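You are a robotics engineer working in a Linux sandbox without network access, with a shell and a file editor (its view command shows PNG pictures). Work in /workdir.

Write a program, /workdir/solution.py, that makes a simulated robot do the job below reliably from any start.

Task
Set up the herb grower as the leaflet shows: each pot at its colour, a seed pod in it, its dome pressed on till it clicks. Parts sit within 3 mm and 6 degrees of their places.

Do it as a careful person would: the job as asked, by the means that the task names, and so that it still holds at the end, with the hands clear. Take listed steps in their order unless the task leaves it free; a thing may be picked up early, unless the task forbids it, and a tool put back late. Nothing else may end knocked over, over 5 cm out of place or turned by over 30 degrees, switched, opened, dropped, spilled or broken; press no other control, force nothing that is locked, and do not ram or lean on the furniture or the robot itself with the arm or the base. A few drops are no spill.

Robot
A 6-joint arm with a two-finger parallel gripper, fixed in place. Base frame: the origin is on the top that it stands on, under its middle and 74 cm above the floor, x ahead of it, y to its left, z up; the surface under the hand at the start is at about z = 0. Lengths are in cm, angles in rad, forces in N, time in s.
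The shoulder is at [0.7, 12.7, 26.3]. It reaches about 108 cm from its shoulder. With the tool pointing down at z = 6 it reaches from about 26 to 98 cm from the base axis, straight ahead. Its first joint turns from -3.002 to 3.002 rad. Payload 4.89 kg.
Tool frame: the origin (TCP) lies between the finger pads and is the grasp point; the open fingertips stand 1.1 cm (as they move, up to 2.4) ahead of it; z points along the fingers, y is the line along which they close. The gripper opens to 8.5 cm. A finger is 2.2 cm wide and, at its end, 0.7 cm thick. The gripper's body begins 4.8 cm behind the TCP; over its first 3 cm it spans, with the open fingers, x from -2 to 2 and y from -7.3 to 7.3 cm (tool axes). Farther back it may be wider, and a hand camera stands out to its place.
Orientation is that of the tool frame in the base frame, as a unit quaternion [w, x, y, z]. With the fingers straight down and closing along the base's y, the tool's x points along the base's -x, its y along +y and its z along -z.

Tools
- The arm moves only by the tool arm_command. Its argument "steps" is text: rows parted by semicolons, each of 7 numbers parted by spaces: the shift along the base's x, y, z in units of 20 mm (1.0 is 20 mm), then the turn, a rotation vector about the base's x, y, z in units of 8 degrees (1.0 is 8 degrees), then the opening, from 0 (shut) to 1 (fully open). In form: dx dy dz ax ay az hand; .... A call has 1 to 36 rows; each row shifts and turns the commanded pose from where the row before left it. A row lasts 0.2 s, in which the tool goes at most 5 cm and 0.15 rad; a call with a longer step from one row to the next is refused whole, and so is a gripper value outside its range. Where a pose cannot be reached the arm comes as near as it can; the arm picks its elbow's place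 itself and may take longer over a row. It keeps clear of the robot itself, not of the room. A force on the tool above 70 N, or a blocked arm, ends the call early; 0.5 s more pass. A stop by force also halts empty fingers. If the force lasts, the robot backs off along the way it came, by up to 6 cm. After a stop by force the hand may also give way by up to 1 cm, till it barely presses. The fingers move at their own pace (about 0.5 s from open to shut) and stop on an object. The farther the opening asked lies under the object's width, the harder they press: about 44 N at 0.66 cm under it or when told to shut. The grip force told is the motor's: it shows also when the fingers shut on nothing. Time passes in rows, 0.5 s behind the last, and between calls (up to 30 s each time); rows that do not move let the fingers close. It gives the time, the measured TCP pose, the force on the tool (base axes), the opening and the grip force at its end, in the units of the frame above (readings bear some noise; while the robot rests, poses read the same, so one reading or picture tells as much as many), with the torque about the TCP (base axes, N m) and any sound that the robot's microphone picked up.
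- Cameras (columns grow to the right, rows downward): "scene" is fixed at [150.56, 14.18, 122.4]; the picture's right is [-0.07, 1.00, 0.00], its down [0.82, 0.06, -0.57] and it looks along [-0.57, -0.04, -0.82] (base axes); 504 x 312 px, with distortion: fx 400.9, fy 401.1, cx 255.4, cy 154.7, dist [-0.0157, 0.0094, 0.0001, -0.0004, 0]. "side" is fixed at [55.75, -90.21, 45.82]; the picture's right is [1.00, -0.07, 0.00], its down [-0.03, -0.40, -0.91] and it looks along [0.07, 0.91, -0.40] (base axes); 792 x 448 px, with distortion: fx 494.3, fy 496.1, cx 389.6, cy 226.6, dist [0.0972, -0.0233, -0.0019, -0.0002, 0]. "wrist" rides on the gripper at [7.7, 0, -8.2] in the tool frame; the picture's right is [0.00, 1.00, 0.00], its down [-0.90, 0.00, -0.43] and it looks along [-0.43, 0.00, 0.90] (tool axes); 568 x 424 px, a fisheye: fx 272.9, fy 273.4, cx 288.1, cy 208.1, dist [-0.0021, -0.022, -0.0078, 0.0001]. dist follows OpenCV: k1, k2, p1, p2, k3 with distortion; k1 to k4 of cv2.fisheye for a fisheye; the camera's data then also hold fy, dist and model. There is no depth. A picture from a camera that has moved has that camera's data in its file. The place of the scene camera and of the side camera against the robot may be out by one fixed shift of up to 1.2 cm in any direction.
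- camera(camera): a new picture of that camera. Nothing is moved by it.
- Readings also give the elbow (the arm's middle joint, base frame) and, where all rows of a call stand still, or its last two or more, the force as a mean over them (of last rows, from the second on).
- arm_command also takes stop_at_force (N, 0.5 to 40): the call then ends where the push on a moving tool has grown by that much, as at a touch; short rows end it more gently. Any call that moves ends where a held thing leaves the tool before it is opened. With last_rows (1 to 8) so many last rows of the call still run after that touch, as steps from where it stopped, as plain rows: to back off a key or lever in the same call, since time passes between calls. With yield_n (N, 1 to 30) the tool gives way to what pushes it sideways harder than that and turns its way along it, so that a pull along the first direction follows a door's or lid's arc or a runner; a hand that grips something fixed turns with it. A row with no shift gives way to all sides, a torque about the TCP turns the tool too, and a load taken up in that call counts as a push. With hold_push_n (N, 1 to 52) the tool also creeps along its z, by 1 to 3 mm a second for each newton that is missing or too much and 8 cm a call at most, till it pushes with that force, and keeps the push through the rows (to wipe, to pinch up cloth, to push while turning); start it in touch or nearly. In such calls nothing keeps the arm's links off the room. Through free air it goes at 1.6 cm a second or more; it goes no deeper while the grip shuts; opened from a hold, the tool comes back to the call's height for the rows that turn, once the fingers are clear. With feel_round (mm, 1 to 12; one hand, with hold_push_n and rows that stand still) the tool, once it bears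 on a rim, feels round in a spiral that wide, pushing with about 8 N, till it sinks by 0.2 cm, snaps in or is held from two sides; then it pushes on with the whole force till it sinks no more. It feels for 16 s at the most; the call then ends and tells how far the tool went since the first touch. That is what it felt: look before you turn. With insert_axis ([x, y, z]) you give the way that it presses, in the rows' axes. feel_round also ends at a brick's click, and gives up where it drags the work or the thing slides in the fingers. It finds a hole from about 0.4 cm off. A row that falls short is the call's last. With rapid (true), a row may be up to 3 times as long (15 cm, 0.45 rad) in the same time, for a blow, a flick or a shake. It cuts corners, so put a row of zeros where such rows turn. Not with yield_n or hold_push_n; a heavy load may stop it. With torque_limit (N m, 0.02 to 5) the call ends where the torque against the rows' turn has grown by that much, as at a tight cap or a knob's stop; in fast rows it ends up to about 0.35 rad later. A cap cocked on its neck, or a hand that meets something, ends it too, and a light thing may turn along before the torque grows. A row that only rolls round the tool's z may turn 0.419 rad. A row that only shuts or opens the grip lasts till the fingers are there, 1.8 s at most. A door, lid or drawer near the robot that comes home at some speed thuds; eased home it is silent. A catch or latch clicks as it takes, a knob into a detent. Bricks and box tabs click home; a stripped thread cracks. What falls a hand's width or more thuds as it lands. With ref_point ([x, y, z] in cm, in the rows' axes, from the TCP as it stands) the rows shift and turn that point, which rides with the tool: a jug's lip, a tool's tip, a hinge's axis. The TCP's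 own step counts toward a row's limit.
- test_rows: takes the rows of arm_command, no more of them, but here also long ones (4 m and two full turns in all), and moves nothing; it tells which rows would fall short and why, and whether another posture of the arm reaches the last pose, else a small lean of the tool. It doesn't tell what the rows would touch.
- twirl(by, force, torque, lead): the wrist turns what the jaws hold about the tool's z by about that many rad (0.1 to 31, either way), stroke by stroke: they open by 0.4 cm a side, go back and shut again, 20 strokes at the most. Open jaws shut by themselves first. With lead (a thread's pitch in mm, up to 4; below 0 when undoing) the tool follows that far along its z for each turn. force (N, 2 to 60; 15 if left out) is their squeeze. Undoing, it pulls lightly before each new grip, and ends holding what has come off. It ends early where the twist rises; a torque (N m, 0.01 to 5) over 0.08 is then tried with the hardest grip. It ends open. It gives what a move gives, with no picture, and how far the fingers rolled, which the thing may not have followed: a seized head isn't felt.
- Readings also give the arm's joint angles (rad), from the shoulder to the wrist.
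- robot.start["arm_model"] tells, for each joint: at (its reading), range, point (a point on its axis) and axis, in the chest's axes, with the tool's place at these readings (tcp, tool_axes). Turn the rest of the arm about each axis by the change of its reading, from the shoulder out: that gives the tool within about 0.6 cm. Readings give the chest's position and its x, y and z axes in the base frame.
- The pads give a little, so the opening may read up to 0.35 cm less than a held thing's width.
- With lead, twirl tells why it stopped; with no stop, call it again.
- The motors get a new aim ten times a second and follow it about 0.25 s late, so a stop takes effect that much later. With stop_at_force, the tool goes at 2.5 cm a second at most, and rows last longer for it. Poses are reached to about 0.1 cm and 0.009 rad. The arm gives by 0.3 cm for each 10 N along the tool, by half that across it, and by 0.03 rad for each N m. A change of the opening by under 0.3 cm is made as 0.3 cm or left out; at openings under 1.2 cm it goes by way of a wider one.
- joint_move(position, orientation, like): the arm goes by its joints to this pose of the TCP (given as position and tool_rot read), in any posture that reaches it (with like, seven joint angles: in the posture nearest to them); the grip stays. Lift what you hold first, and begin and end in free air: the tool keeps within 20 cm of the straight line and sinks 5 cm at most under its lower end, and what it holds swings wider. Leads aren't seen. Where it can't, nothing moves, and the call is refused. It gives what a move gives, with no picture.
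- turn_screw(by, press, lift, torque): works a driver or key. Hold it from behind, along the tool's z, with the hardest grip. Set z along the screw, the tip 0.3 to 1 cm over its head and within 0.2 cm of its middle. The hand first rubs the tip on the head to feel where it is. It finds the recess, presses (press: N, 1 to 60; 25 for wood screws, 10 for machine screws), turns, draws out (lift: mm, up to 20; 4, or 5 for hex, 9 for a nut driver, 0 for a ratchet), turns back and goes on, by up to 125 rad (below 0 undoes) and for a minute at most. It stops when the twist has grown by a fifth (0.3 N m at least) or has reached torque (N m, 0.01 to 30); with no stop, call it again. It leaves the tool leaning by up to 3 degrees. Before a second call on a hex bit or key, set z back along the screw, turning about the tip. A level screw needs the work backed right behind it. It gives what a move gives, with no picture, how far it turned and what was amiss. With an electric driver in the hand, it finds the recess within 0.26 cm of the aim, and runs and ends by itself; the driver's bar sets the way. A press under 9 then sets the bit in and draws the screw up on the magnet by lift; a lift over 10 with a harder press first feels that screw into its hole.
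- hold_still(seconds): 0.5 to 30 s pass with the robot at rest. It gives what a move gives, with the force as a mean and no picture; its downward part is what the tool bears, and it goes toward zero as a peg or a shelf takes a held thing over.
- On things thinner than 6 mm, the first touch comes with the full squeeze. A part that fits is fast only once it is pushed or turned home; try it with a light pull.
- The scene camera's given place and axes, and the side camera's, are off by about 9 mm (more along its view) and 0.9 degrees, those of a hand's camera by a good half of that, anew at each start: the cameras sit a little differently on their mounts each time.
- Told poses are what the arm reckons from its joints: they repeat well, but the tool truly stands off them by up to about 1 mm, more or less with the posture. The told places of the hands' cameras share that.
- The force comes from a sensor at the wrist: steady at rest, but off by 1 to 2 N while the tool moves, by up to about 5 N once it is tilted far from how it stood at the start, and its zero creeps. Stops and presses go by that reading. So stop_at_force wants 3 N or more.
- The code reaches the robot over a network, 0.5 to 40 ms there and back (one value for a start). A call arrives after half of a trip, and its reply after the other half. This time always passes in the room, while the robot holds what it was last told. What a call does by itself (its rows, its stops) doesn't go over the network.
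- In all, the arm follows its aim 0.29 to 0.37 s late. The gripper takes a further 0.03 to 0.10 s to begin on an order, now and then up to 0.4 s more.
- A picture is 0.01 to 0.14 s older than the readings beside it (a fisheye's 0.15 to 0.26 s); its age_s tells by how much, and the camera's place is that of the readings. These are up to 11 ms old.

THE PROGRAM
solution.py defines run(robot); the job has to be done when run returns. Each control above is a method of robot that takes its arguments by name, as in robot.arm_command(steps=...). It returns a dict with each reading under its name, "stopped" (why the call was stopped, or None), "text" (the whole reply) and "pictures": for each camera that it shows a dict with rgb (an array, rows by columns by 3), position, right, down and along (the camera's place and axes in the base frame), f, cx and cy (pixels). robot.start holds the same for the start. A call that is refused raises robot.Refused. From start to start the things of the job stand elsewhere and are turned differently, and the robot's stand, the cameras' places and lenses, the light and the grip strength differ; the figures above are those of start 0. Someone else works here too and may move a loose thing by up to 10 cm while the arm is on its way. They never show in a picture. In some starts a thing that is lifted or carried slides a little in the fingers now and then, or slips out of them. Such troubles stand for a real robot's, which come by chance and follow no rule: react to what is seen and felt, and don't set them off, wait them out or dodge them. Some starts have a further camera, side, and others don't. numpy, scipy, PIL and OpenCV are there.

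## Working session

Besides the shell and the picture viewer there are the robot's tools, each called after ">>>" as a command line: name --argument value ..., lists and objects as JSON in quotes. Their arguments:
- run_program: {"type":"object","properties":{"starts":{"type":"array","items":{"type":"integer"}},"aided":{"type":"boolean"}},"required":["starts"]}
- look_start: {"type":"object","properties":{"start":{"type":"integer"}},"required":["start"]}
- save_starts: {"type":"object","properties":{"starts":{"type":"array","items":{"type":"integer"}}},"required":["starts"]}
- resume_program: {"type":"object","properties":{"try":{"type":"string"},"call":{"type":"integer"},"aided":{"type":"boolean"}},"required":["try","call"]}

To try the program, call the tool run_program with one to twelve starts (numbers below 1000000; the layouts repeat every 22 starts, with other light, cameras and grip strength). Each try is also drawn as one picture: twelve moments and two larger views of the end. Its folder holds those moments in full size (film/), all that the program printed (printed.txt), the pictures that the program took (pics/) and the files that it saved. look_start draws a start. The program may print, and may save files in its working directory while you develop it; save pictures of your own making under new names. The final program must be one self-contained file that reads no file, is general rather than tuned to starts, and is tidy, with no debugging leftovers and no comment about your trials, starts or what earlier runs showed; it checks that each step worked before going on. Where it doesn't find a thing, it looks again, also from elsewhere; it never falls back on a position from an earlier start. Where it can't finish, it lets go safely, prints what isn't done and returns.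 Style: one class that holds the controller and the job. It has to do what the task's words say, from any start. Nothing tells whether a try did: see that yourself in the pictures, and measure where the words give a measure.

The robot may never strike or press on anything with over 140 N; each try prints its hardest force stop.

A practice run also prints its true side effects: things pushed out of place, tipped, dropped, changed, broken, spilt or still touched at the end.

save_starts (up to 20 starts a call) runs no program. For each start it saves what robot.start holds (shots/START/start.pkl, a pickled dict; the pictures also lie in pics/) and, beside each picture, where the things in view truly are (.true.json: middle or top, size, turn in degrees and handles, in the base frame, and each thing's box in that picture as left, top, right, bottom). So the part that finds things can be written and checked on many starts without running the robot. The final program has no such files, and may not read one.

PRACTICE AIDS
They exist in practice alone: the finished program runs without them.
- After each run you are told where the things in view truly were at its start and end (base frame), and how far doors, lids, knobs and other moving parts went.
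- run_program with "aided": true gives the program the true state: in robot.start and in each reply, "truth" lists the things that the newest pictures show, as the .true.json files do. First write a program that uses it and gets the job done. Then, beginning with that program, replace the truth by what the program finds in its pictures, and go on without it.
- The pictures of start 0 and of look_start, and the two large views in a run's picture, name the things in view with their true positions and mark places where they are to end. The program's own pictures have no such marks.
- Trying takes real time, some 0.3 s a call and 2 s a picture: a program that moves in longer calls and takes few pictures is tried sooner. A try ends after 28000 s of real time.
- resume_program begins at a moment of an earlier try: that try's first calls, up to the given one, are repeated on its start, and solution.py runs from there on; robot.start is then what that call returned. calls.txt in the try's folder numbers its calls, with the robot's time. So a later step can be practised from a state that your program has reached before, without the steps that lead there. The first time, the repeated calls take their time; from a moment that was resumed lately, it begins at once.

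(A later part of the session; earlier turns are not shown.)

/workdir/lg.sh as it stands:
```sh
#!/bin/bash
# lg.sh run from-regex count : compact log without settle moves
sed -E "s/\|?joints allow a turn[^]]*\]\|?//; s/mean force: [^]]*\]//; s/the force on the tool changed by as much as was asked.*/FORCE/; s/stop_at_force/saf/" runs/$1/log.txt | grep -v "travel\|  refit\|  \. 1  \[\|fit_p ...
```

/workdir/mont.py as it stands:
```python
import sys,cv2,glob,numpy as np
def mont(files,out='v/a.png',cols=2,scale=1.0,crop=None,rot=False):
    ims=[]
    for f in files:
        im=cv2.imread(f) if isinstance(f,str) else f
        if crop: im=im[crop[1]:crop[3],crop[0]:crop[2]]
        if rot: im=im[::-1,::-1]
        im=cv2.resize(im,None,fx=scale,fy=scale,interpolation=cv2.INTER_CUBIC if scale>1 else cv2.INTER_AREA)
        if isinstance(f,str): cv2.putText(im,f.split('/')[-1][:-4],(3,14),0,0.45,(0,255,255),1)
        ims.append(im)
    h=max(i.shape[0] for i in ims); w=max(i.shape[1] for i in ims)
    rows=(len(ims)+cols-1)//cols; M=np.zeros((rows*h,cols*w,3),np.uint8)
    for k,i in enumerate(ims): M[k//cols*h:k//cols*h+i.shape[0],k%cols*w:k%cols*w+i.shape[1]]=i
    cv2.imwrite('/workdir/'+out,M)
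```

```bash
cd /workdir && grep -ih "sound\|click\|heard\|microph" runs/011_start*/log.txt | cut -c1-250 | head; for s in 2 3 14; do ./lg.sh 011_start$s 'fit_part dome' 200 | awk '/fit_part post/{exit} /saf.: (6|20)|note left|hold_push/' | cut -c1-120 | head -16; echo; done; ./lg.sh 011_start3 'fit_part gauge' 26 1 330 | tail -16; ./lg.sh 011_start8 'fit_part green' 10; ls runs/011_start2/pics | tail -3
```

```text
 703.6 c533     . 2  [44.80 1.17 20.71] F [-0.10 -0.40 1.30] gap 3.44 0.10 mean force: [0.03, -0.28, 0.93]|joints allow a turn about the tool's z of: [4.014, -1.92]|heard: thud
 565.7 c410     . 15 {'stop_at_force': 20} [53.98 0.37 10.13] F [0.20 0.40 0.70] gap 4.64 23.50 joints allow a turn about the tool's z of: [2.967, -2.967]|heard: snap|stopped in row 10: the force on the tool changed by as much as was asked; the comma
 606.5 c442     . 15 {'stop_at_force': 20} [48.88 3.53 10.41] F [0.20 0.50 0.50] gap 4.75 30.90 joints allow a turn about the tool's z of: [2.967, -2.967]|heard: snap|stopped in row 10: the force on the tool changed by as much as was asked; the comma
 701.7 c510     . 22  [89.44 24.01 12.02] F [0.30 0.40 0.90] gap 4.79 0.10 joints allow a turn about the tool's z of: [3.665, -2.269]|heard: thud
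 480.8 c377     . 23 {'saf': 6} [42.15 -5.86 11.53] F [0.30 0.90 -1.20] gap 4.76 26.70 stopped in row 10: FORCE
 480.8 c377   note left 1.11 stopped in row 10: FORCE
 484.4 c378     . 15 {'saf': 20} [42.21 -5.91 10.45] F [-0.40 2.90 15.00] gap 4.76 28.50 
 484.4 c378   note left 0.03
 520.6 c409     . 23 {'saf': 6} [46.14 -1.53 10.53] F [0.60 0.10 -0.10] gap 4.72 26.10 stopped in row 14: FORCE
 520.6 c409   note left 0.12 stopped in row 14: FORCE
 523.1 c410     . 15 {'saf': 20} [46.24 -1.54 10.34] F [0.70 0.20 -0.20] gap 4.72 25.30 stopped in row 10: FORCE
 523.1 c410   note left -0.07
 558.1 c441     . 23 {'saf': 6} [50.30 2.65 11.41] F [0.30 0.10 -0.10] gap 4.63 22.70 stopped in row 10: FORCE
 558.1 c441   note left 1.17 stopped in row 10: FORCE
 561.7 c442     . 15 {'saf': 20} [50.37 2.63 10.23] F [1.00 1.00 7.00] gap 4.63 22.20 
 561.7 c442   note left -0.01
 598.1 c473     . 22 {'saf': 6} [54.77 6.89 10.54] F [0.40 0.30 1.00] gap 4.76 28.00 stopped in row 14: FORCE
 598.1 c473   note left 0.18 stopped in row 14: FORCE
 600.8 c474     . 15 {'saf': 20} [54.79 6.91 10.39] F [0.30 0.30 0.60] gap 4.80 28.00 stopped in row 11: FORCE
 600.8 c474   note left 0.03

 522.9 c377     . 23 {'saf': 6} [59.16 -2.82 10.42] F [-0.40 0.50 2.30] gap 4.79 29.50 stopped in row 15: FORCE
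 522.9 c377   note left 0.18 stopped in row 15: FORCE
 525.8 c378     . 15 {'saf': 20} [59.24 -2.84 10.26] F [-0.10 0.10 2.20] gap 4.79 37.80 stopped in row 12: FORCE
 525.8 c378   note left 0.02
 563.2 c409     . 22 {'saf': 6} [53.94 0.35 10.24] F [0.40 0.20 2.10] gap 4.64 23.80 stopped in row 15: FORCE
 563.2 c409   note left 0.08 stopped in row 15: FORCE
 565.7 c410     . 15 {'saf': 20} [53.98 0.37 10.13] F [0.20 0.40 0.70] gap 4.64 23.50 heard: snap|stopped in row 10: FOR
 565.7 c410   note left -0.03
 604.1 c441     . 22 {'saf': 6} [48.83 3.55 10.53] F [0.40 0.20 1.70] gap 4.75 25.60 stopped in row 15: FORCE
 604.1 c441   note left 0.09 stopped in row 15: FORCE
 606.5 c442     . 15 {'saf': 20} [48.88 3.53 10.41] F [0.20 0.50 0.50] gap 4.75 30.90 heard: snap|stopped in row 10: FOR
 606.5 c442   note left -0.03
 643.2 c472     . 22 {'saf': 6} [43.80 6.70 10.42] F [-0.10 0.40 1.60] gap 4.79 27.40 stopped in row 14: FORCE
 643.2 c472   note left 0.23 stopped in row 14: FORCE
 645.6 c473     . 15 {'saf': 20} [43.81 6.67 10.35] F [-0.80 0.70 3.70] gap 4.79 37.90 stopped in row 9: FORCE
 645.6 c473   note left 0.16

 487.6 c376     . 23 {'saf': 6} [40.26 -9.25 11.54] F [-0.10 0.30 0.00] gap 4.77 23.60 stopped in row 10: FORCE
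 487.6 c376   note left 1.15 stopped in row 10: FORCE
 491.2 c377     . 15 {'saf': 20} [40.23 -9.29 10.41] F [0.50 -0.50 9.70] gap 4.77 23.30 
 491.2 c377   note left 0.02
 524.0 c405     . 22 {'saf': 6} [45.05 -5.27 10.74] F [-0.70 0.30 2.60] gap 4.68 20.80 stopped in row 13: FORCE
 524.0 c405   note left 0.26 stopped in row 13: FORCE
 527.2 c406     . 15 {'saf': 20} [45.02 -5.27 10.24] F [0.00 0.50 1.00] gap 4.65 20.20 stopped in row 13: FORCE
 527.2 c406   note left -0.24
 564.0 c437     . 23 {'saf': 6} [49.35 -1.47 10.14] F [0.20 -0.50 2.20] gap 4.68 21.00 stopped in row 17: FORCE
 564.0 c437   note left -0.03 stopped in row 17: FORCE
 567.6 c438     . 15 {'saf': 20} [49.31 -1.52 9.47] F [0.00 0.30 2.00] gap 4.65 20.40 stopped in row 15: FORCE
 567.6 c438   note left -0.70
 604.5 c469     . 22 {'saf': 6} [54.23 2.36 10.41] F [-0.70 -0.10 1.10] gap 4.77 23.40 stopped in row 14: FORCE
 604.5 c469   note left 0.15 stopped in row 14: FORCE
 607.0 c470     . 15 {'saf': 20} [54.27 2.36 10.33] F [0.10 0.10 0.80] gap 4.77 23.10 stopped in row 10: FORCE
 607.0 c470   note left 0.07

 151.9 c88    track_held pic21 -> True TRUE[40.5, 10.6, 13.2] y-146.0 t1 err[0.15 0.02 -0.12] in_hand<-0.08 0.00 9.13 tilt179.8 yaw-180.0>
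 155.7 c93    track_held pic22 -> True TRUE[40.5, 10.6, 12.3] y-146.0 t1 err[0.19 -0.02 -0.20] in_hand<-0.14 0.01 9.27 tilt179.8 yaw-180.0>
 161.8 c98     . 31 {'saf': 6} [40.55 10.54 16.04] F [0.50 0.30 1.10] gap 1.40 17.40 stopped in row 9: FORCE
 161.8 c98   note left 4.68 stopped in row 9: FORCE
 179.1 c99     . 3 {'hold_push_n': 12, 'feel_round': 3, 'insert_axis': [0, 0, -1]} [40.70 10.65 15.86] F [-0.80 -2.60 9.40] gap 1.37 17.30 the tool went since the first touch: [0.1, 0.14, -0.17]
 179.1 c99   note left 4.50
 182.8 c100     . 15 {'saf': 20} [40.99 10.63 14.92] F [2.60 -3.40 21.90] gap 1.37 17.60 
 182.8 c100   note left 3.56
 184.9 c101     . 2  [40.99 10.62 14.92] F [-0.10 -0.10 0.80] gap 2.09 0.00 
 186.4 c102     . 4  [40.65 10.73 19.11] F [0.10 0.20 -0.30] gap 2.09 0.10 
 187.4 c104   note seated fit0.23/0.7<40.57 10.51 1.95 tilt1.4 yaw-2.0> <40.61 10.55 2.09 tilt0.1 yaw-2.0>
 187.4 c104 >> fit_part green pot deck<50.53 3.40 6.24 tilt0.1 yaw148.0> (-10.50,0.80,-2.78) 3.58
 187.4 c104    plan green pot<41.04 -22.71 0.44 tilt2.2 yaw0.0> <59.01 -2.84 3.46 tilt0.1 yaw148.0> -> (plan(c-2.29 lean0 <41.18 -22.52 6.68 tilt177.8 yaw120.0>),plan(c-2.29 lean0 <41.18 -22.52 6.68 tilt177.8 yaw105.0>),plan(c-2.29 lean0 <41.18 -22.52 6.68 tilt177.8 yaw135.0>),plan(c-2.28 lean0 <41.18 -22.52 6.68 tilt177.8 yaw90
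 191.6 c105     . 12  [41.36 -22.34 13.63] F [-0.40 0.20 0.80] gap 6.08 0.10 
 192.6 c107    track green pot<41.04 -22.79 0.58 tilt0.6 yaw0.0> (pic24) -> True TRUE[41.0, -22.6, 3.4] y-135.0 t0 err[0.07 -0.19 -0.22]
 193.9 c108     . 3  [41.07 -22.71 9.84] F [-0.30 0.30 0.60] gap 6.08 0.10 
 172.0 c101 >> fit_part green pot deck<48.59 1.66 6.30 tilt0.2 yaw-50.9> (-10.50,0.80,-2.78) 3.58
 172.0 c101    plan green pot<42.64 -20.31 0.56 tilt3.0 yaw-0.1> <42.58 10.30 3.51 tilt0.2 yaw-50.9> -> (plan(c-2.24 lean0 <42.83 -20.04 6.79 tilt177.0 yaw105.0>),plan(c-2.24 lean0 <42.83 -2
 175.8 c102     . 10  [43.00 -19.70 13.78] F [0.50 0.40 0.40] gap 6.09 0.00 
 176.8 c104    track green pot<42.59 -20.38 0.67 tilt0.6 yaw-0.0> (pic24) -> True TRUE[42.6, -20.3, 3.4] y76.0 t0 err[0.03 -0.08 -0.13]
 178.1 c105     . 3  [42.70 -20.38 9.90] F [-0.50 0.60 0.70] gap 6.09 0.00 
 179.1 c107    track green pot<42.59 -20.38 0.67 tilt0.6 yaw-0.0> (pic24,pic25) -> False TRUE[43.9, -25.5, 3.4] y76.0 t0 err[-1.27 5.12 -0.13]
 179.1 c107    take -> False 
 179.1 c107 Traceback (most recent call last):
  File "solution.py", line 1186, in run
    try: _run(_Proxy(robot))
575_wrist.png
587_wrist.json
587_wrist.png
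```

```bash
cd /workdir && cat > pv.py <<'E'
import sys,glob,cv2
from mont import mont
def pic(run,n): return sorted(glob.glob(f'/workdir/runs/{run}/pics/*wrist.png'))[n]
if __name__=='__main__':
    fs=[pic(a.split(':')[0],int(a.split(':')[1])) for a in sys.argv[1:]]
    mont(fs,cols=3 if len(fs)>4 else 2,scale=1 if len(fs)>2 else 1.4)
E
python3 pv.py 011_start2:84 011_start2:85 011_start2:87 011_start2:89 011_start2:92 011_start2:93; ls runs/011_start2/pics | head -5
```

```text
000_scene.json
000_scene.png
000_side.json
000_side.png
000_wrist.json
```

View /workdir/v/a.png

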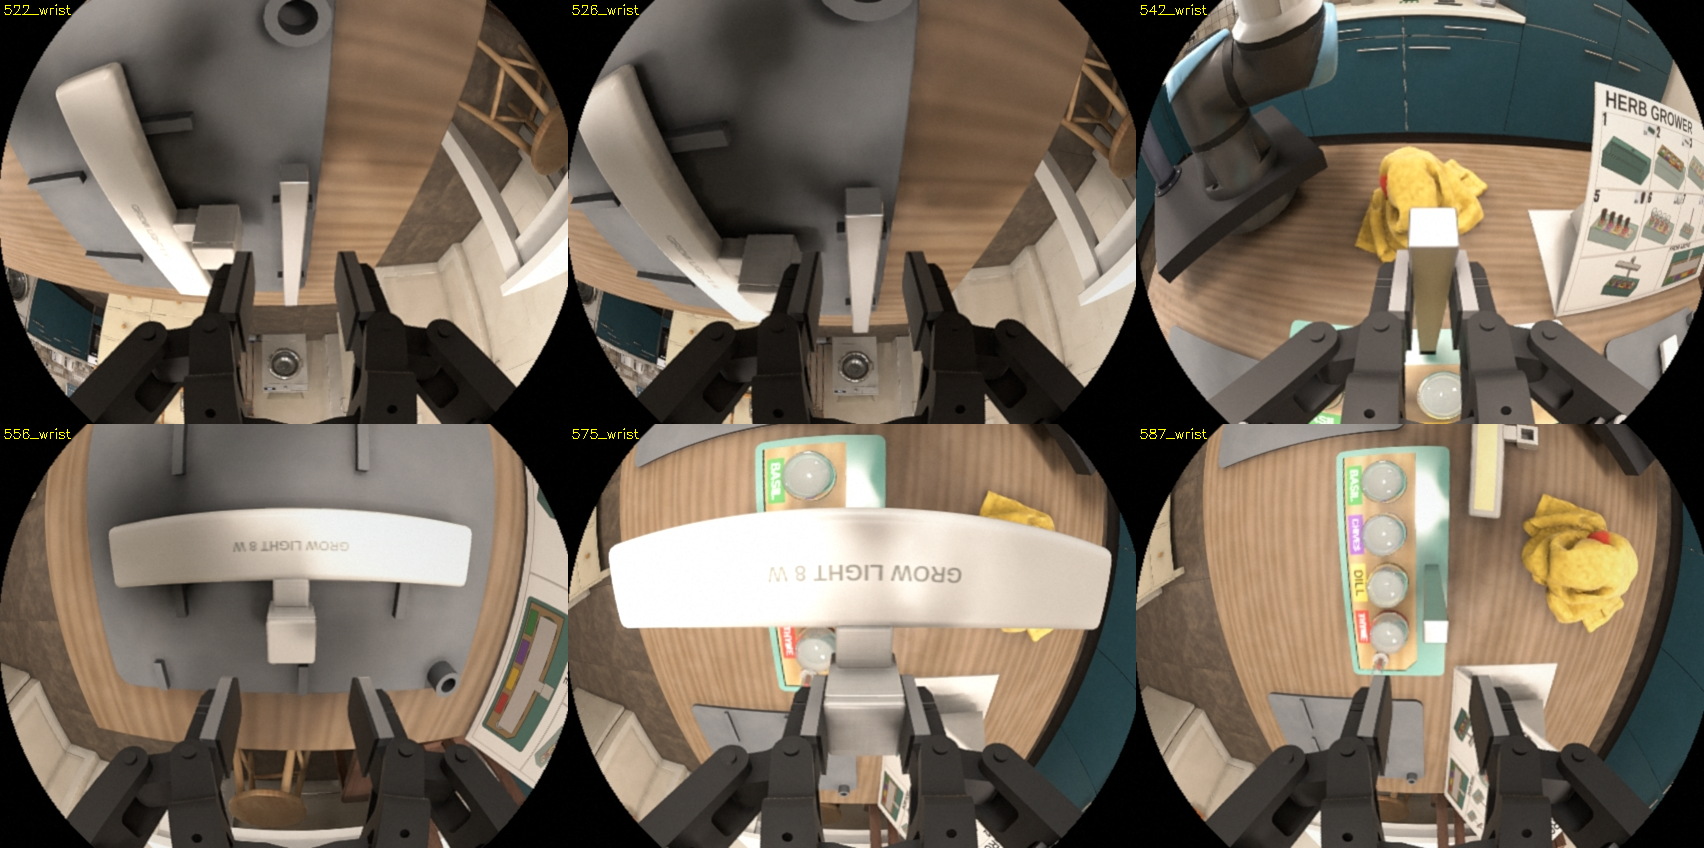

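```bash
cd /workdir && ls && wc -l src/*.py dev.py
```

```text
__pycache__
ba.py
build.sh
col.py
col2.py
data.py
dev.py
ex1.py
exbase.py
geo.py
lg.sh
lib.py
m2.py
m3.py
measure.py
mont.py
mount2.npy
off.py
ortho.py
par.sh
pics
pv.py
runs
shots
solution.py
src
start0
t1.py
t2.py
t3.py
t4.py
t5.py
t6.py
t7.py
t8.py
truth.py
v
  177 src/a_geometry.py
  159 src/b_parts.py
  186 src/c_camera.py
  168 src/d_finding.py
  193 src/e_arm.py
   94 src/f_seeing.py
  137 src/g_job.py
   73 dev.py
 1187 total
```

```bash
cd /workdir && cat src/a_geometry.py src/b_parts.py
```

```text
from types import SimpleNamespace as Record

import cv2
import numpy as np
from scipy.spatial.transform import Rotation

# ---------------------------------------------------------------- geometry (cm, rad)

X, Y, Z = np.eye(3)


def unit(v):
    v = np.asarray(v, float)
    return v / (np.linalg.norm(v, axis=-1, keepdims=True) + 1e-12)


def turn(vector):
    return cv2.Rodrigues(np.asarray(vector, float))[0]


def turn_vector(matrix):
    return Rotation.from_matrix(matrix).as_rotvec()


def pose(position=(0, 0, 0), rotation=None):
    matrix = np.eye(4)
    matrix[:3, 3] = position
    if rotation is not None:
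        matrix[:3, :3] = rotation
    return matrix


def inverse(frame):
    return pose(-frame[:3, 3] @ frame[:3, :3], frame[:3, :3].T)


def apply(frame, points):
    return np.asarray(points, float) @ frame[:3, :3].T + frame[:3, 3]


def shifted(frame, offset):
    return pose(frame[:3, 3] + offset, frame[:3, :3])


def axes(z_axis, x_hint):
    """The rotation with this z axis whose x axis lies nearest to the hint."""
    z_axis = unit(z_axis)
    x_axis = unit(x_hint - z_axis * np.dot(x_hint, z_axis))
    return np.column_stack([x_axis, np.cross(z_axis, x_axis), z_axis])


def heading(angle):
    return np.array([np.cos(angle), np.sin(angle), 0.0])


def bearing(vector):
    return np.arctan2(vector[1], vector[0])


def angle_between(a, b):
    return np.arctan2(np.linalg.norm(np.cross(a, b)), np.dot(a, b))


def distance(a, b):
    """Shift and turn between two poses."""
    return np.linalg.norm(a[:3, 3] - b[:3, 3]), np.linalg.norm(turn_vector(a[:3, :3] @ b[:3, :3].T))


def grid(*ranges):
    return np.stack(np.meshgrid(*ranges, indexing="ij"), -1).reshape(-1, len(ranges))


# ---------------------------------------------------------------- shapes

def rectangle(half_x, half_y, x=0.0, y=0.0, radius=0.0):
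    corners = np.array([(1, 1), (-1, 1), (-1, -1), (1, -1)], float)
    if not radius:
        return corners * (half_x, half_y) + (x, y)
    arcs = [corner * (half_x - radius, half_y - radius) + radius * heading((k + part) * np.pi / 2)[:2]
            for k, corner in enumerate(corners) for part in np.linspace(0, 1, 4)]
    return np.array(arcs) + (x, y)


def keyed_rectangle(half_x, half_y, cut, y=0.0):
    corners = rectangle(half_x, half_y, 0, y)
    return np.vstack([corners[0] - (0, cut), corners[0] - (cut, 0), corners[1:]])


def circle(radius, x=0.0, y=0.0, count=36):
    angles = np.arange(count) * 2 * np.pi / count
    return np.column_stack([x + radius * np.cos(angles), y + radius * np.sin(angles)])


def plane_field(outline, holes=(), cell=0.04):
    """Signed distance to a polygon with holes, as a function of two coordinate arrays."""
    low, high = outline.min(0) - 0.5, outline.max(0) + 0.5
    mask = np.zeros(tuple(np.ceil((high - low) / cell).astype(int)[::-1] + 1), np.uint8)
    for polygon, value in [(outline, 1)] + [(hole, 0) for hole in holes]:
        cv2.fillPoly(mask, [np.round((polygon - low) / cell * 16).astype(np.int32)], value, shift=4)
    table = cell * (cv2.distanceTransform(1 - mask, cv2.DIST_L2, 5)
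                    - np.maximum(cv2.distanceTransform(mask, cv2.DIST_L2, 5) - 1, 0))

    def field(u, v):
        near_u, near_v = np.clip(u, low[0], high[0]), np.clip(v, low[1], high[1])
        rows, columns = ((near_v - low[1]) / cell + 0.5).astype(int), ((near_u - low[0]) / cell + 0.5).astype(int)
        return table[rows, columns] + np.hypot(u - near_u, v - near_v)
    return field


def prism(outline, bottom, top, holes=(), cell=0.04):
    flat = plane_field(outline, holes, cell)

    def field(points):
        across = flat(points[..., 0], points[..., 1])
        along = np.abs(points[..., 2] - (bottom + top) / 2) - (top - bottom) / 2
        return np.minimum(np.maximum(across, along), 0) + np.hypot(np.maximum(across, 0), np.maximum(along, 0))
    return field


def line(start, end, step=0.4):
    """Samples of a straight edge: rows of point and tangent."""
    start, end = np.asarray(start, float), np.asarray(end, float)
    count = max(1, int(round(np.linalg.norm(end - start) / step)))
    points = start + np.outer((np.arange(count) + 0.5) / count, end - start)
    return np.hstack([points, np.tile(unit(end - start), (count, 1))])


def loop(outline, z, step=0.4):
    return np.vstack([line((*a, z), (*b, z), step) for a, b in zip(outline, np.roll(outline, -1, 0))])


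def uprights(outline, bottom, top, step=0.4):
    return np.vstack([line((*corner, bottom), (*corner, top), step) for corner in outline])


def block_edges(outline, bottom, top, step=0.4):
    return [loop(outline, bottom, step), loop(outline, top, step), uprights(outline, bottom, top, step)]


def solid(fields, edges, **more):
    """A shape made of prisms, with the edges that it shows."""
    edges = np.vstack(edges)
    return Record(field=lambda points: np.minimum.reduce([field(points) for field in fields]),
                  edges=lambda eye: edges, skin=edges[::3, :3], round=False,
                  reach=np.linalg.norm(edges[:, :3], axis=1).max(), **more)


def lathed(profile, marks=(), count=40, **more):
    """A shape turned about z from a profile of (radius, height); marks are rings painted on it."""
    profile = np.array(profile, float)
    flat = plane_field(np.vstack([profile, profile[::-1] * (-1, 1)]), cell=0.02)
    along = unit(np.diff(profile, axis=0))
    normals = np.column_stack([along[:, 1], -along[:, 0]])
    sharp = np.sum(along[1:] * along[:-1], axis=1) < 0.8
    spokes = np.column_stack([circle(1, count=count), np.zeros(count)])
    tangents = np.cross(Z, spokes)

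    def ring(radius, height):
        return np.hstack([spokes * radius + Z * height, tangents])

    def edges(eye):
        facing = (normals[:, :1] * (spokes @ eye - profile[:-1, :1]) + normals[:, 1:] * (eye[2] - profile[:-1, 1:])) > 0
        found = [ring(*mark)[::2] for mark in marks]
        for k, joint in enumerate(profile[1:-1]):
            found.append(ring(*joint)[(facing[k] | facing[k + 1]) if sharp[k] else (facing[k] != facing[k + 1])])
        for (r0, z0), (r1, z1), normal in zip(profile[:-1], profile[1:], normals):
            if normal[0] > 0.05:
                cosine = (r0 - normal[1] / normal[0] * (eye[2] - z0)) / (np.hypot(*eye[:2]) + 1e-9)
                for side in (-1, 1) if abs(cosine) < 1 else ():
                    spoke = heading(bearing(eye) + side * np.arccos(cosine))
                    found.append(line(spoke * r0 + Z * z0, spoke * r1 + Z * z1, 0.25))
        return np.vstack(found)

    skin = np.vstack([ring(*joint)[::3, :3] for joint in profile[1:-1]])
    return Record(field=lambda points: flat(np.hypot(points[..., 0], points[..., 1]), points[..., 2]),
                  edges=edges, skin=skin, round=True, reach=np.linalg.norm(skin, axis=1).max(), **more)



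# ---------------------------------------------------------------- the hand

FULL_GAP = 8.5


def fingertip(gap):
    """How far the fingertips stand ahead of the TCP at this opening."""
    return np.sqrt(5.7 ** 2 - (gap / 2 - 0.5) ** 2) - 3.25


def hand_balls(gap):
    """Balls (centre, radius) that cover the hand and its camera, in the tool's axes."""
    half, tip = gap / 2, fingertip(gap)
    finger = [(x, half + 0.35, tip - back, 0.35) for x in (-0.8, 0, 0.8) for back in (0.3, 1, 1.8, 2.6, 3.4)]
    finger += [(x, half + 0.85, tip - back, 0.5) for x in (-0.35, 0.35) for back in (1.3, 2.2, 3.1)]
    finger += [(x, half + out, tip - back, 1.1) for x in (-0.8, 0.8) for out, back in ((1.2, 4.7), (2.1, 5.6))]
    finger += [(x, y, -6.3, 1.4) for x in (-0.6, 0.6) for y in (1, 2.8, 4.2 + 0.2 * gap)]
    body = [(0, 0, -11, 3.9), (0, 0, -14.5, 3.9), (0, 0, -19, 4.3), (0, 0, -24, 5.5), (-4.3, 0, -9, 1.8)]
    camera = [(8.5, -1.5, -10, 2.6), (8.5, 1.5, -10, 2.6), (5, 0, -12, 2.2)]
    return np.vstack([finger, np.array(finger) * (1, -1, 1, 1), body, camera])


def stand_shape():
    """The plate and the column that the arm is mounted on."""
    plate = rectangle(25, 17, -10, -4)
    return solid([prism(plate, 0, 10.6, cell=0.2), prism(circle(8.5, 6), 0, 34, cell=0.2)], block_edges(plate, 0, 10.6, 2))


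# ---------------------------------------------------------------- the kit and what else stands on the table

DECK_HOLES = [(-10.5 + 6 * k, 0.8) for k in range(4)]
GAUGE_HOLE = (12.2, -0.8)
LABEL_ROW = -2.9
SOCKET = (0.0, 4.6)
LAMP_CAP = (0.0, 3.1)


def base_shape():
    wall, socket = rectangle(15, 6.5, radius=0.8), rectangle(0.83, 0.83, *SOCKET)
    recess, tank = keyed_rectangle(14.2, 4.2, 1.6, -1.5), rectangle(13.7, 3.7, 0, -1.5)
    return solid([prism(wall, 0, 1), prism(wall, 0, 6.2, [tank, socket]), prism(wall, 0, 7, [recess, socket])],
                 [loop(wall, 7), loop(wall, 0), loop(recess, 7), loop(recess, 6.2), loop(tank, 6.2), loop(tank, 1),
                  loop(socket, 7, 0.2)])


def deck_shape():
    board = keyed_rectangle(14.1, 4.1, 1.55)
    holes = [circle(2.0, *centre) for centre in DECK_HOLES] + [circle(0.75, *GAUGE_HOLE, count=16)]
    labels = [rectangle(2.4, 0.9, x, LABEL_ROW) for x, _ in DECK_HOLES]
    return solid([prism(board, 0, 0.8, holes)], [loop(board, 0)] + [loop(part, 0.8) for part in [board] + holes + labels])


def lamp_shape():
    bar, cap = rectangle(12.47, 2.17, 0, -2.2, 0.4), rectangle(1.38, 1.38, *LAMP_CAP)
    neck = [line((side * 1.05, 0, 1.4), (side * 1.05, 1.6, 1.4)) for side in (-1, 1)]
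    return solid([prism(bar, 0.25, 1.2), prism(bar * (0.98, 0.9) - (0, 0.22), 0, 1.4), prism(cap, 0, 3.6),
                  prism(rectangle(1.05, 2, 0, 1), 0.1, 1.4)],
                 [loop(bar, 1.2), loop(bar, 0.25)] + block_edges(cap, 0, 3.6, 0.2) + neck)


def post_shape():
    section = rectangle(0.8, 0.8)
    return solid([prism(section, 0, 20)], [loop(section, 0, 0.15), loop(section, 20, 0.15), uprights(section, 0, 20)])


def leaflet_shape():
    wedge = prism(np.array([(0, 0), (18.7, 0), (14.5, 27), (0, 0.5)]), -21, 21, cell=0.1)
    corners = np.array([(-21, 0, 0.5), (21, 0, 0.5), (21, 14.5, 27), (-21, 14.5, 27)])
    panel = [line(a, b, 0.8) for a, b in zip(corners, np.roll(corners, -1, 0))]
    return solid([lambda points: wedge(points[..., [1, 2, 0]])],
                 panel + [line((x, 0, 0.3), (x, 18.7, 0.3), 0.8) for x in (-21, 21)])


def resting(shape, tilt, level, period=2 * np.pi, floors=(0.4,)):
    """A way to lie on the table: it is looked for by its edges at this level above any of the floors."""
    rotation = turn(Y * np.radians(tilt))
    frame = pose(-Z * (shape.skin @ rotation[2]).min(), rotation)
    return Record(shape=shape, pose=frame, level=level, period=period, floors=floors)


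def grip(height, lean, width, slack, squeeze, bite=0.0, corner=0.0, at=(0, 0), turned=0.0, drop=0.0, cost=0.0):
    """A way to hold a thing, from its top and leaning by so many degrees about the line of closing. The point at this
    height lies bite behind the fingertips, and corner tells how far towards the pads' lower corner."""
    lean = np.radians(lean)
    rotation = turn(Z * turned) @ turn(Y * lean) @ np.diag([-1.0, 1, -1])
    pad = (-1.1 * corner * np.sign(lean), 0, fingertip(width) - bite)
    rise = 0 if bite else 1.1 * (1 - corner) * abs(np.sin(lean))
    return Record(pose=pose((*at, height + rise) - rotation @ pad, rotation), width=width, opening=min(width + slack, FULL_GAP),
                  shut=width - squeeze, drop=drop, cost=cost, lean=lean)


def spins(count):
    return [pose(rotation=turn(Z * 2 * np.pi * k / count)) for k in range(count)]


def kind(name, shape, tint, tolerance, rests, grips=(), twins=spins(1), rolls=(0,)):
    """Tint is the colour against the table's: logarithms of red and blue over green, and of the brightness.
    Twins are the turns that leave the thing looking the same; the closing fingers may roll it by any of rolls."""
    return Record(name=name, shape=shape, tint=np.array(tint), tolerance=np.array(tolerance), rests=rests, grips=grips,
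                  twins=twins, rolls=rolls)


def both_ways(*leans):
    return sorted({side * lean for lean in leans for side in (-1, 1)})


def pot_kind(colour, tint):
    shape = lathed([(0, 0), (1.517, 0), (1.965, 3.58), (2.45, 3.58), (2.45, 3.86), (2.03, 3.86), (2.03, 5.2), (0, 5.2)],
                   marks=[(1.78, 5.2)])
    grips = [grip(4.0, lean, 4.06, 2.0, 0.35, corner=min(1, abs(lean) / 35)) for lean in both_ways(0, 15, 30, 40, 50)]
    return kind(colour + " pot", shape, tint, (0.2, 0.25, 0.9),
                [resting(shape, 0, 4.8, 0), resting(shape, 75.4, 2.2), resting(shape, 180, 5.2, 0)], grips, spins(24))


def pod_kind():
    shape = lathed([(0, 0), (1.165, 0), (1.66, 5.4), (0, 5.4)], marks=[(0.37, 5.4)])
    grips = [grip(3.9, lean, 3.25, 2.0, 0.35, corner=min(1, abs(lean) / 35), drop=1.3) for lean in both_ways(0, 15, 30)]
    grips += [grip(3.0, lean, 3.25, 2.0, 0.35, corner=0.1, drop=2.2, cost=0.5) for lean in both_ways(45, 55)]
    return kind("pod", shape, (0.1, -0.04, -0.5), (0.04, 0.08, 0.4),
                [resting(shape, 0, 5.4, 0), resting(shape, 84.8, 1.5), resting(shape, 180, 5.4, 0)], grips, spins(24))


def dome_kind():
    shape = lathed([(0, 0), (2.43, 0), (2.43, 0.2), (2.3, 0.3), (2.22, 2.25), (2.14, 2.77), (1.2, 3.16), (0, 3.4)])
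    grips = [grip(0.9, lean, 4.52, 1.8, 0.35, corner=min(1, abs(lean) / 35)) for lean in both_ways(0, 15, 30)]
    return kind("dome", shape, (-0.19, 0.16, 0.32), (0.035, 0.06, 0.17), [resting(shape, 0, 1.2, 0)], grips, spins(24))


def gauge_kind():
    head = [(0.7, 4.95), (1.1, 4.95), (1.1, 5.47), (0.7, 5.47), (0.7, 9.2), (0, 9.2)]
    shape = lathed([(0, 0), (0.7, 0)] + head, count=24)
    in_cup = lathed([(0, 0), (1.27, 0), (1.27, 1.9), (0.7, 1.9)] + head, count=24)
    grips = [grip(6.6, lean, 1.4, 2.6, 0.35, corner=min(0.7, abs(lean) / 50)) for lean in both_ways(0, 15, 30, 40, 50)]
    return kind("gauge", shape, (-0.11, 0.15, 0.2), (0.1, 0.1, 0.3),
                [resting(in_cup, 0, 5.3, 0, (0.8,)), resting(shape, 85.4, 1.0)], grips, spins(24))


def kit():
    base, deck, lamp, post, leaflet = base_shape(), deck_shape(), lamp_shape(), post_shape(), leaflet_shape()
    spacers = (1.6, 0.3)
    webs = [grip(-0.3, lean, 2.66, 2.6, 0.8, at=(x, 0.8), turned=side * np.pi / 2, cost=abs(x + 1.5) / 3 + abs(lean) / 10)
            for x in (-1.5, 4.5, -7.5) for side in (-1, 1) for lean in both_ways(0, 12, 24)]
    caps = [grip(2.2, lean, 2.76, 2.0, 0.9, bite=1.3, at=LAMP_CAP, turned=side * np.pi / 2)
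            for side in (-1, 1) for lean in both_ways(0, 12, 24, 36, 48)]
    shafts = [grip(height, lean, 1.6, 2.0, 0.9, bite=0.7, cost=abs(height - 14) / 10)
              for height in (11, 14, 17, 18.5) for lean in both_ways(35, 45, 55, 65)]
    either_end = [end @ spin for end in (pose(), pose(20 * Z, turn(X * np.pi))) for spin in spins(4)]
    kinds = [kind("base", base, (-0.41, 0.11, 0.1), (0.14, 0.1, 0.6), [resting(base, 0, 7, floors=(0,))]),
             kind("deck", deck, (-0.04, -0.1, 0.2), (0.1, 0.1, 0.25), [resting(deck, 0, 0.8, floors=spacers)], webs),
             kind("lamp", lamp, (-0.2, 0.2, 0.5), (0.08, 0.1, 0.2), [resting(lamp, 0, 1.2, floors=spacers)], caps),
             kind("post", post, (-0.12, 0.14, 0.25), (0.08, 0.1, 0.2), [resting(post, 90, 1.4, np.pi, spacers)], shafts,
                  either_end, both_ways(0, 0.15, 0.3)),
             kind("leaflet", leaflet, (-0.15, 0.15, 0.3), (0.1, 0.1, 0.35), [resting(leaflet, 0, 0.4, floors=(0,))]),
             gauge_kind(), pod_kind(), dome_kind(),
             pot_kind("green", (-0.66, -0.39, -0.5)), pot_kind("purple", (0.28, 0.76, -0.3)),
             pot_kind("yellow", (0.04, -0.62, -0.3)), pot_kind("red", (0.7, 0.04, -0.5))]
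    return {item.name: item for item in kinds}
```

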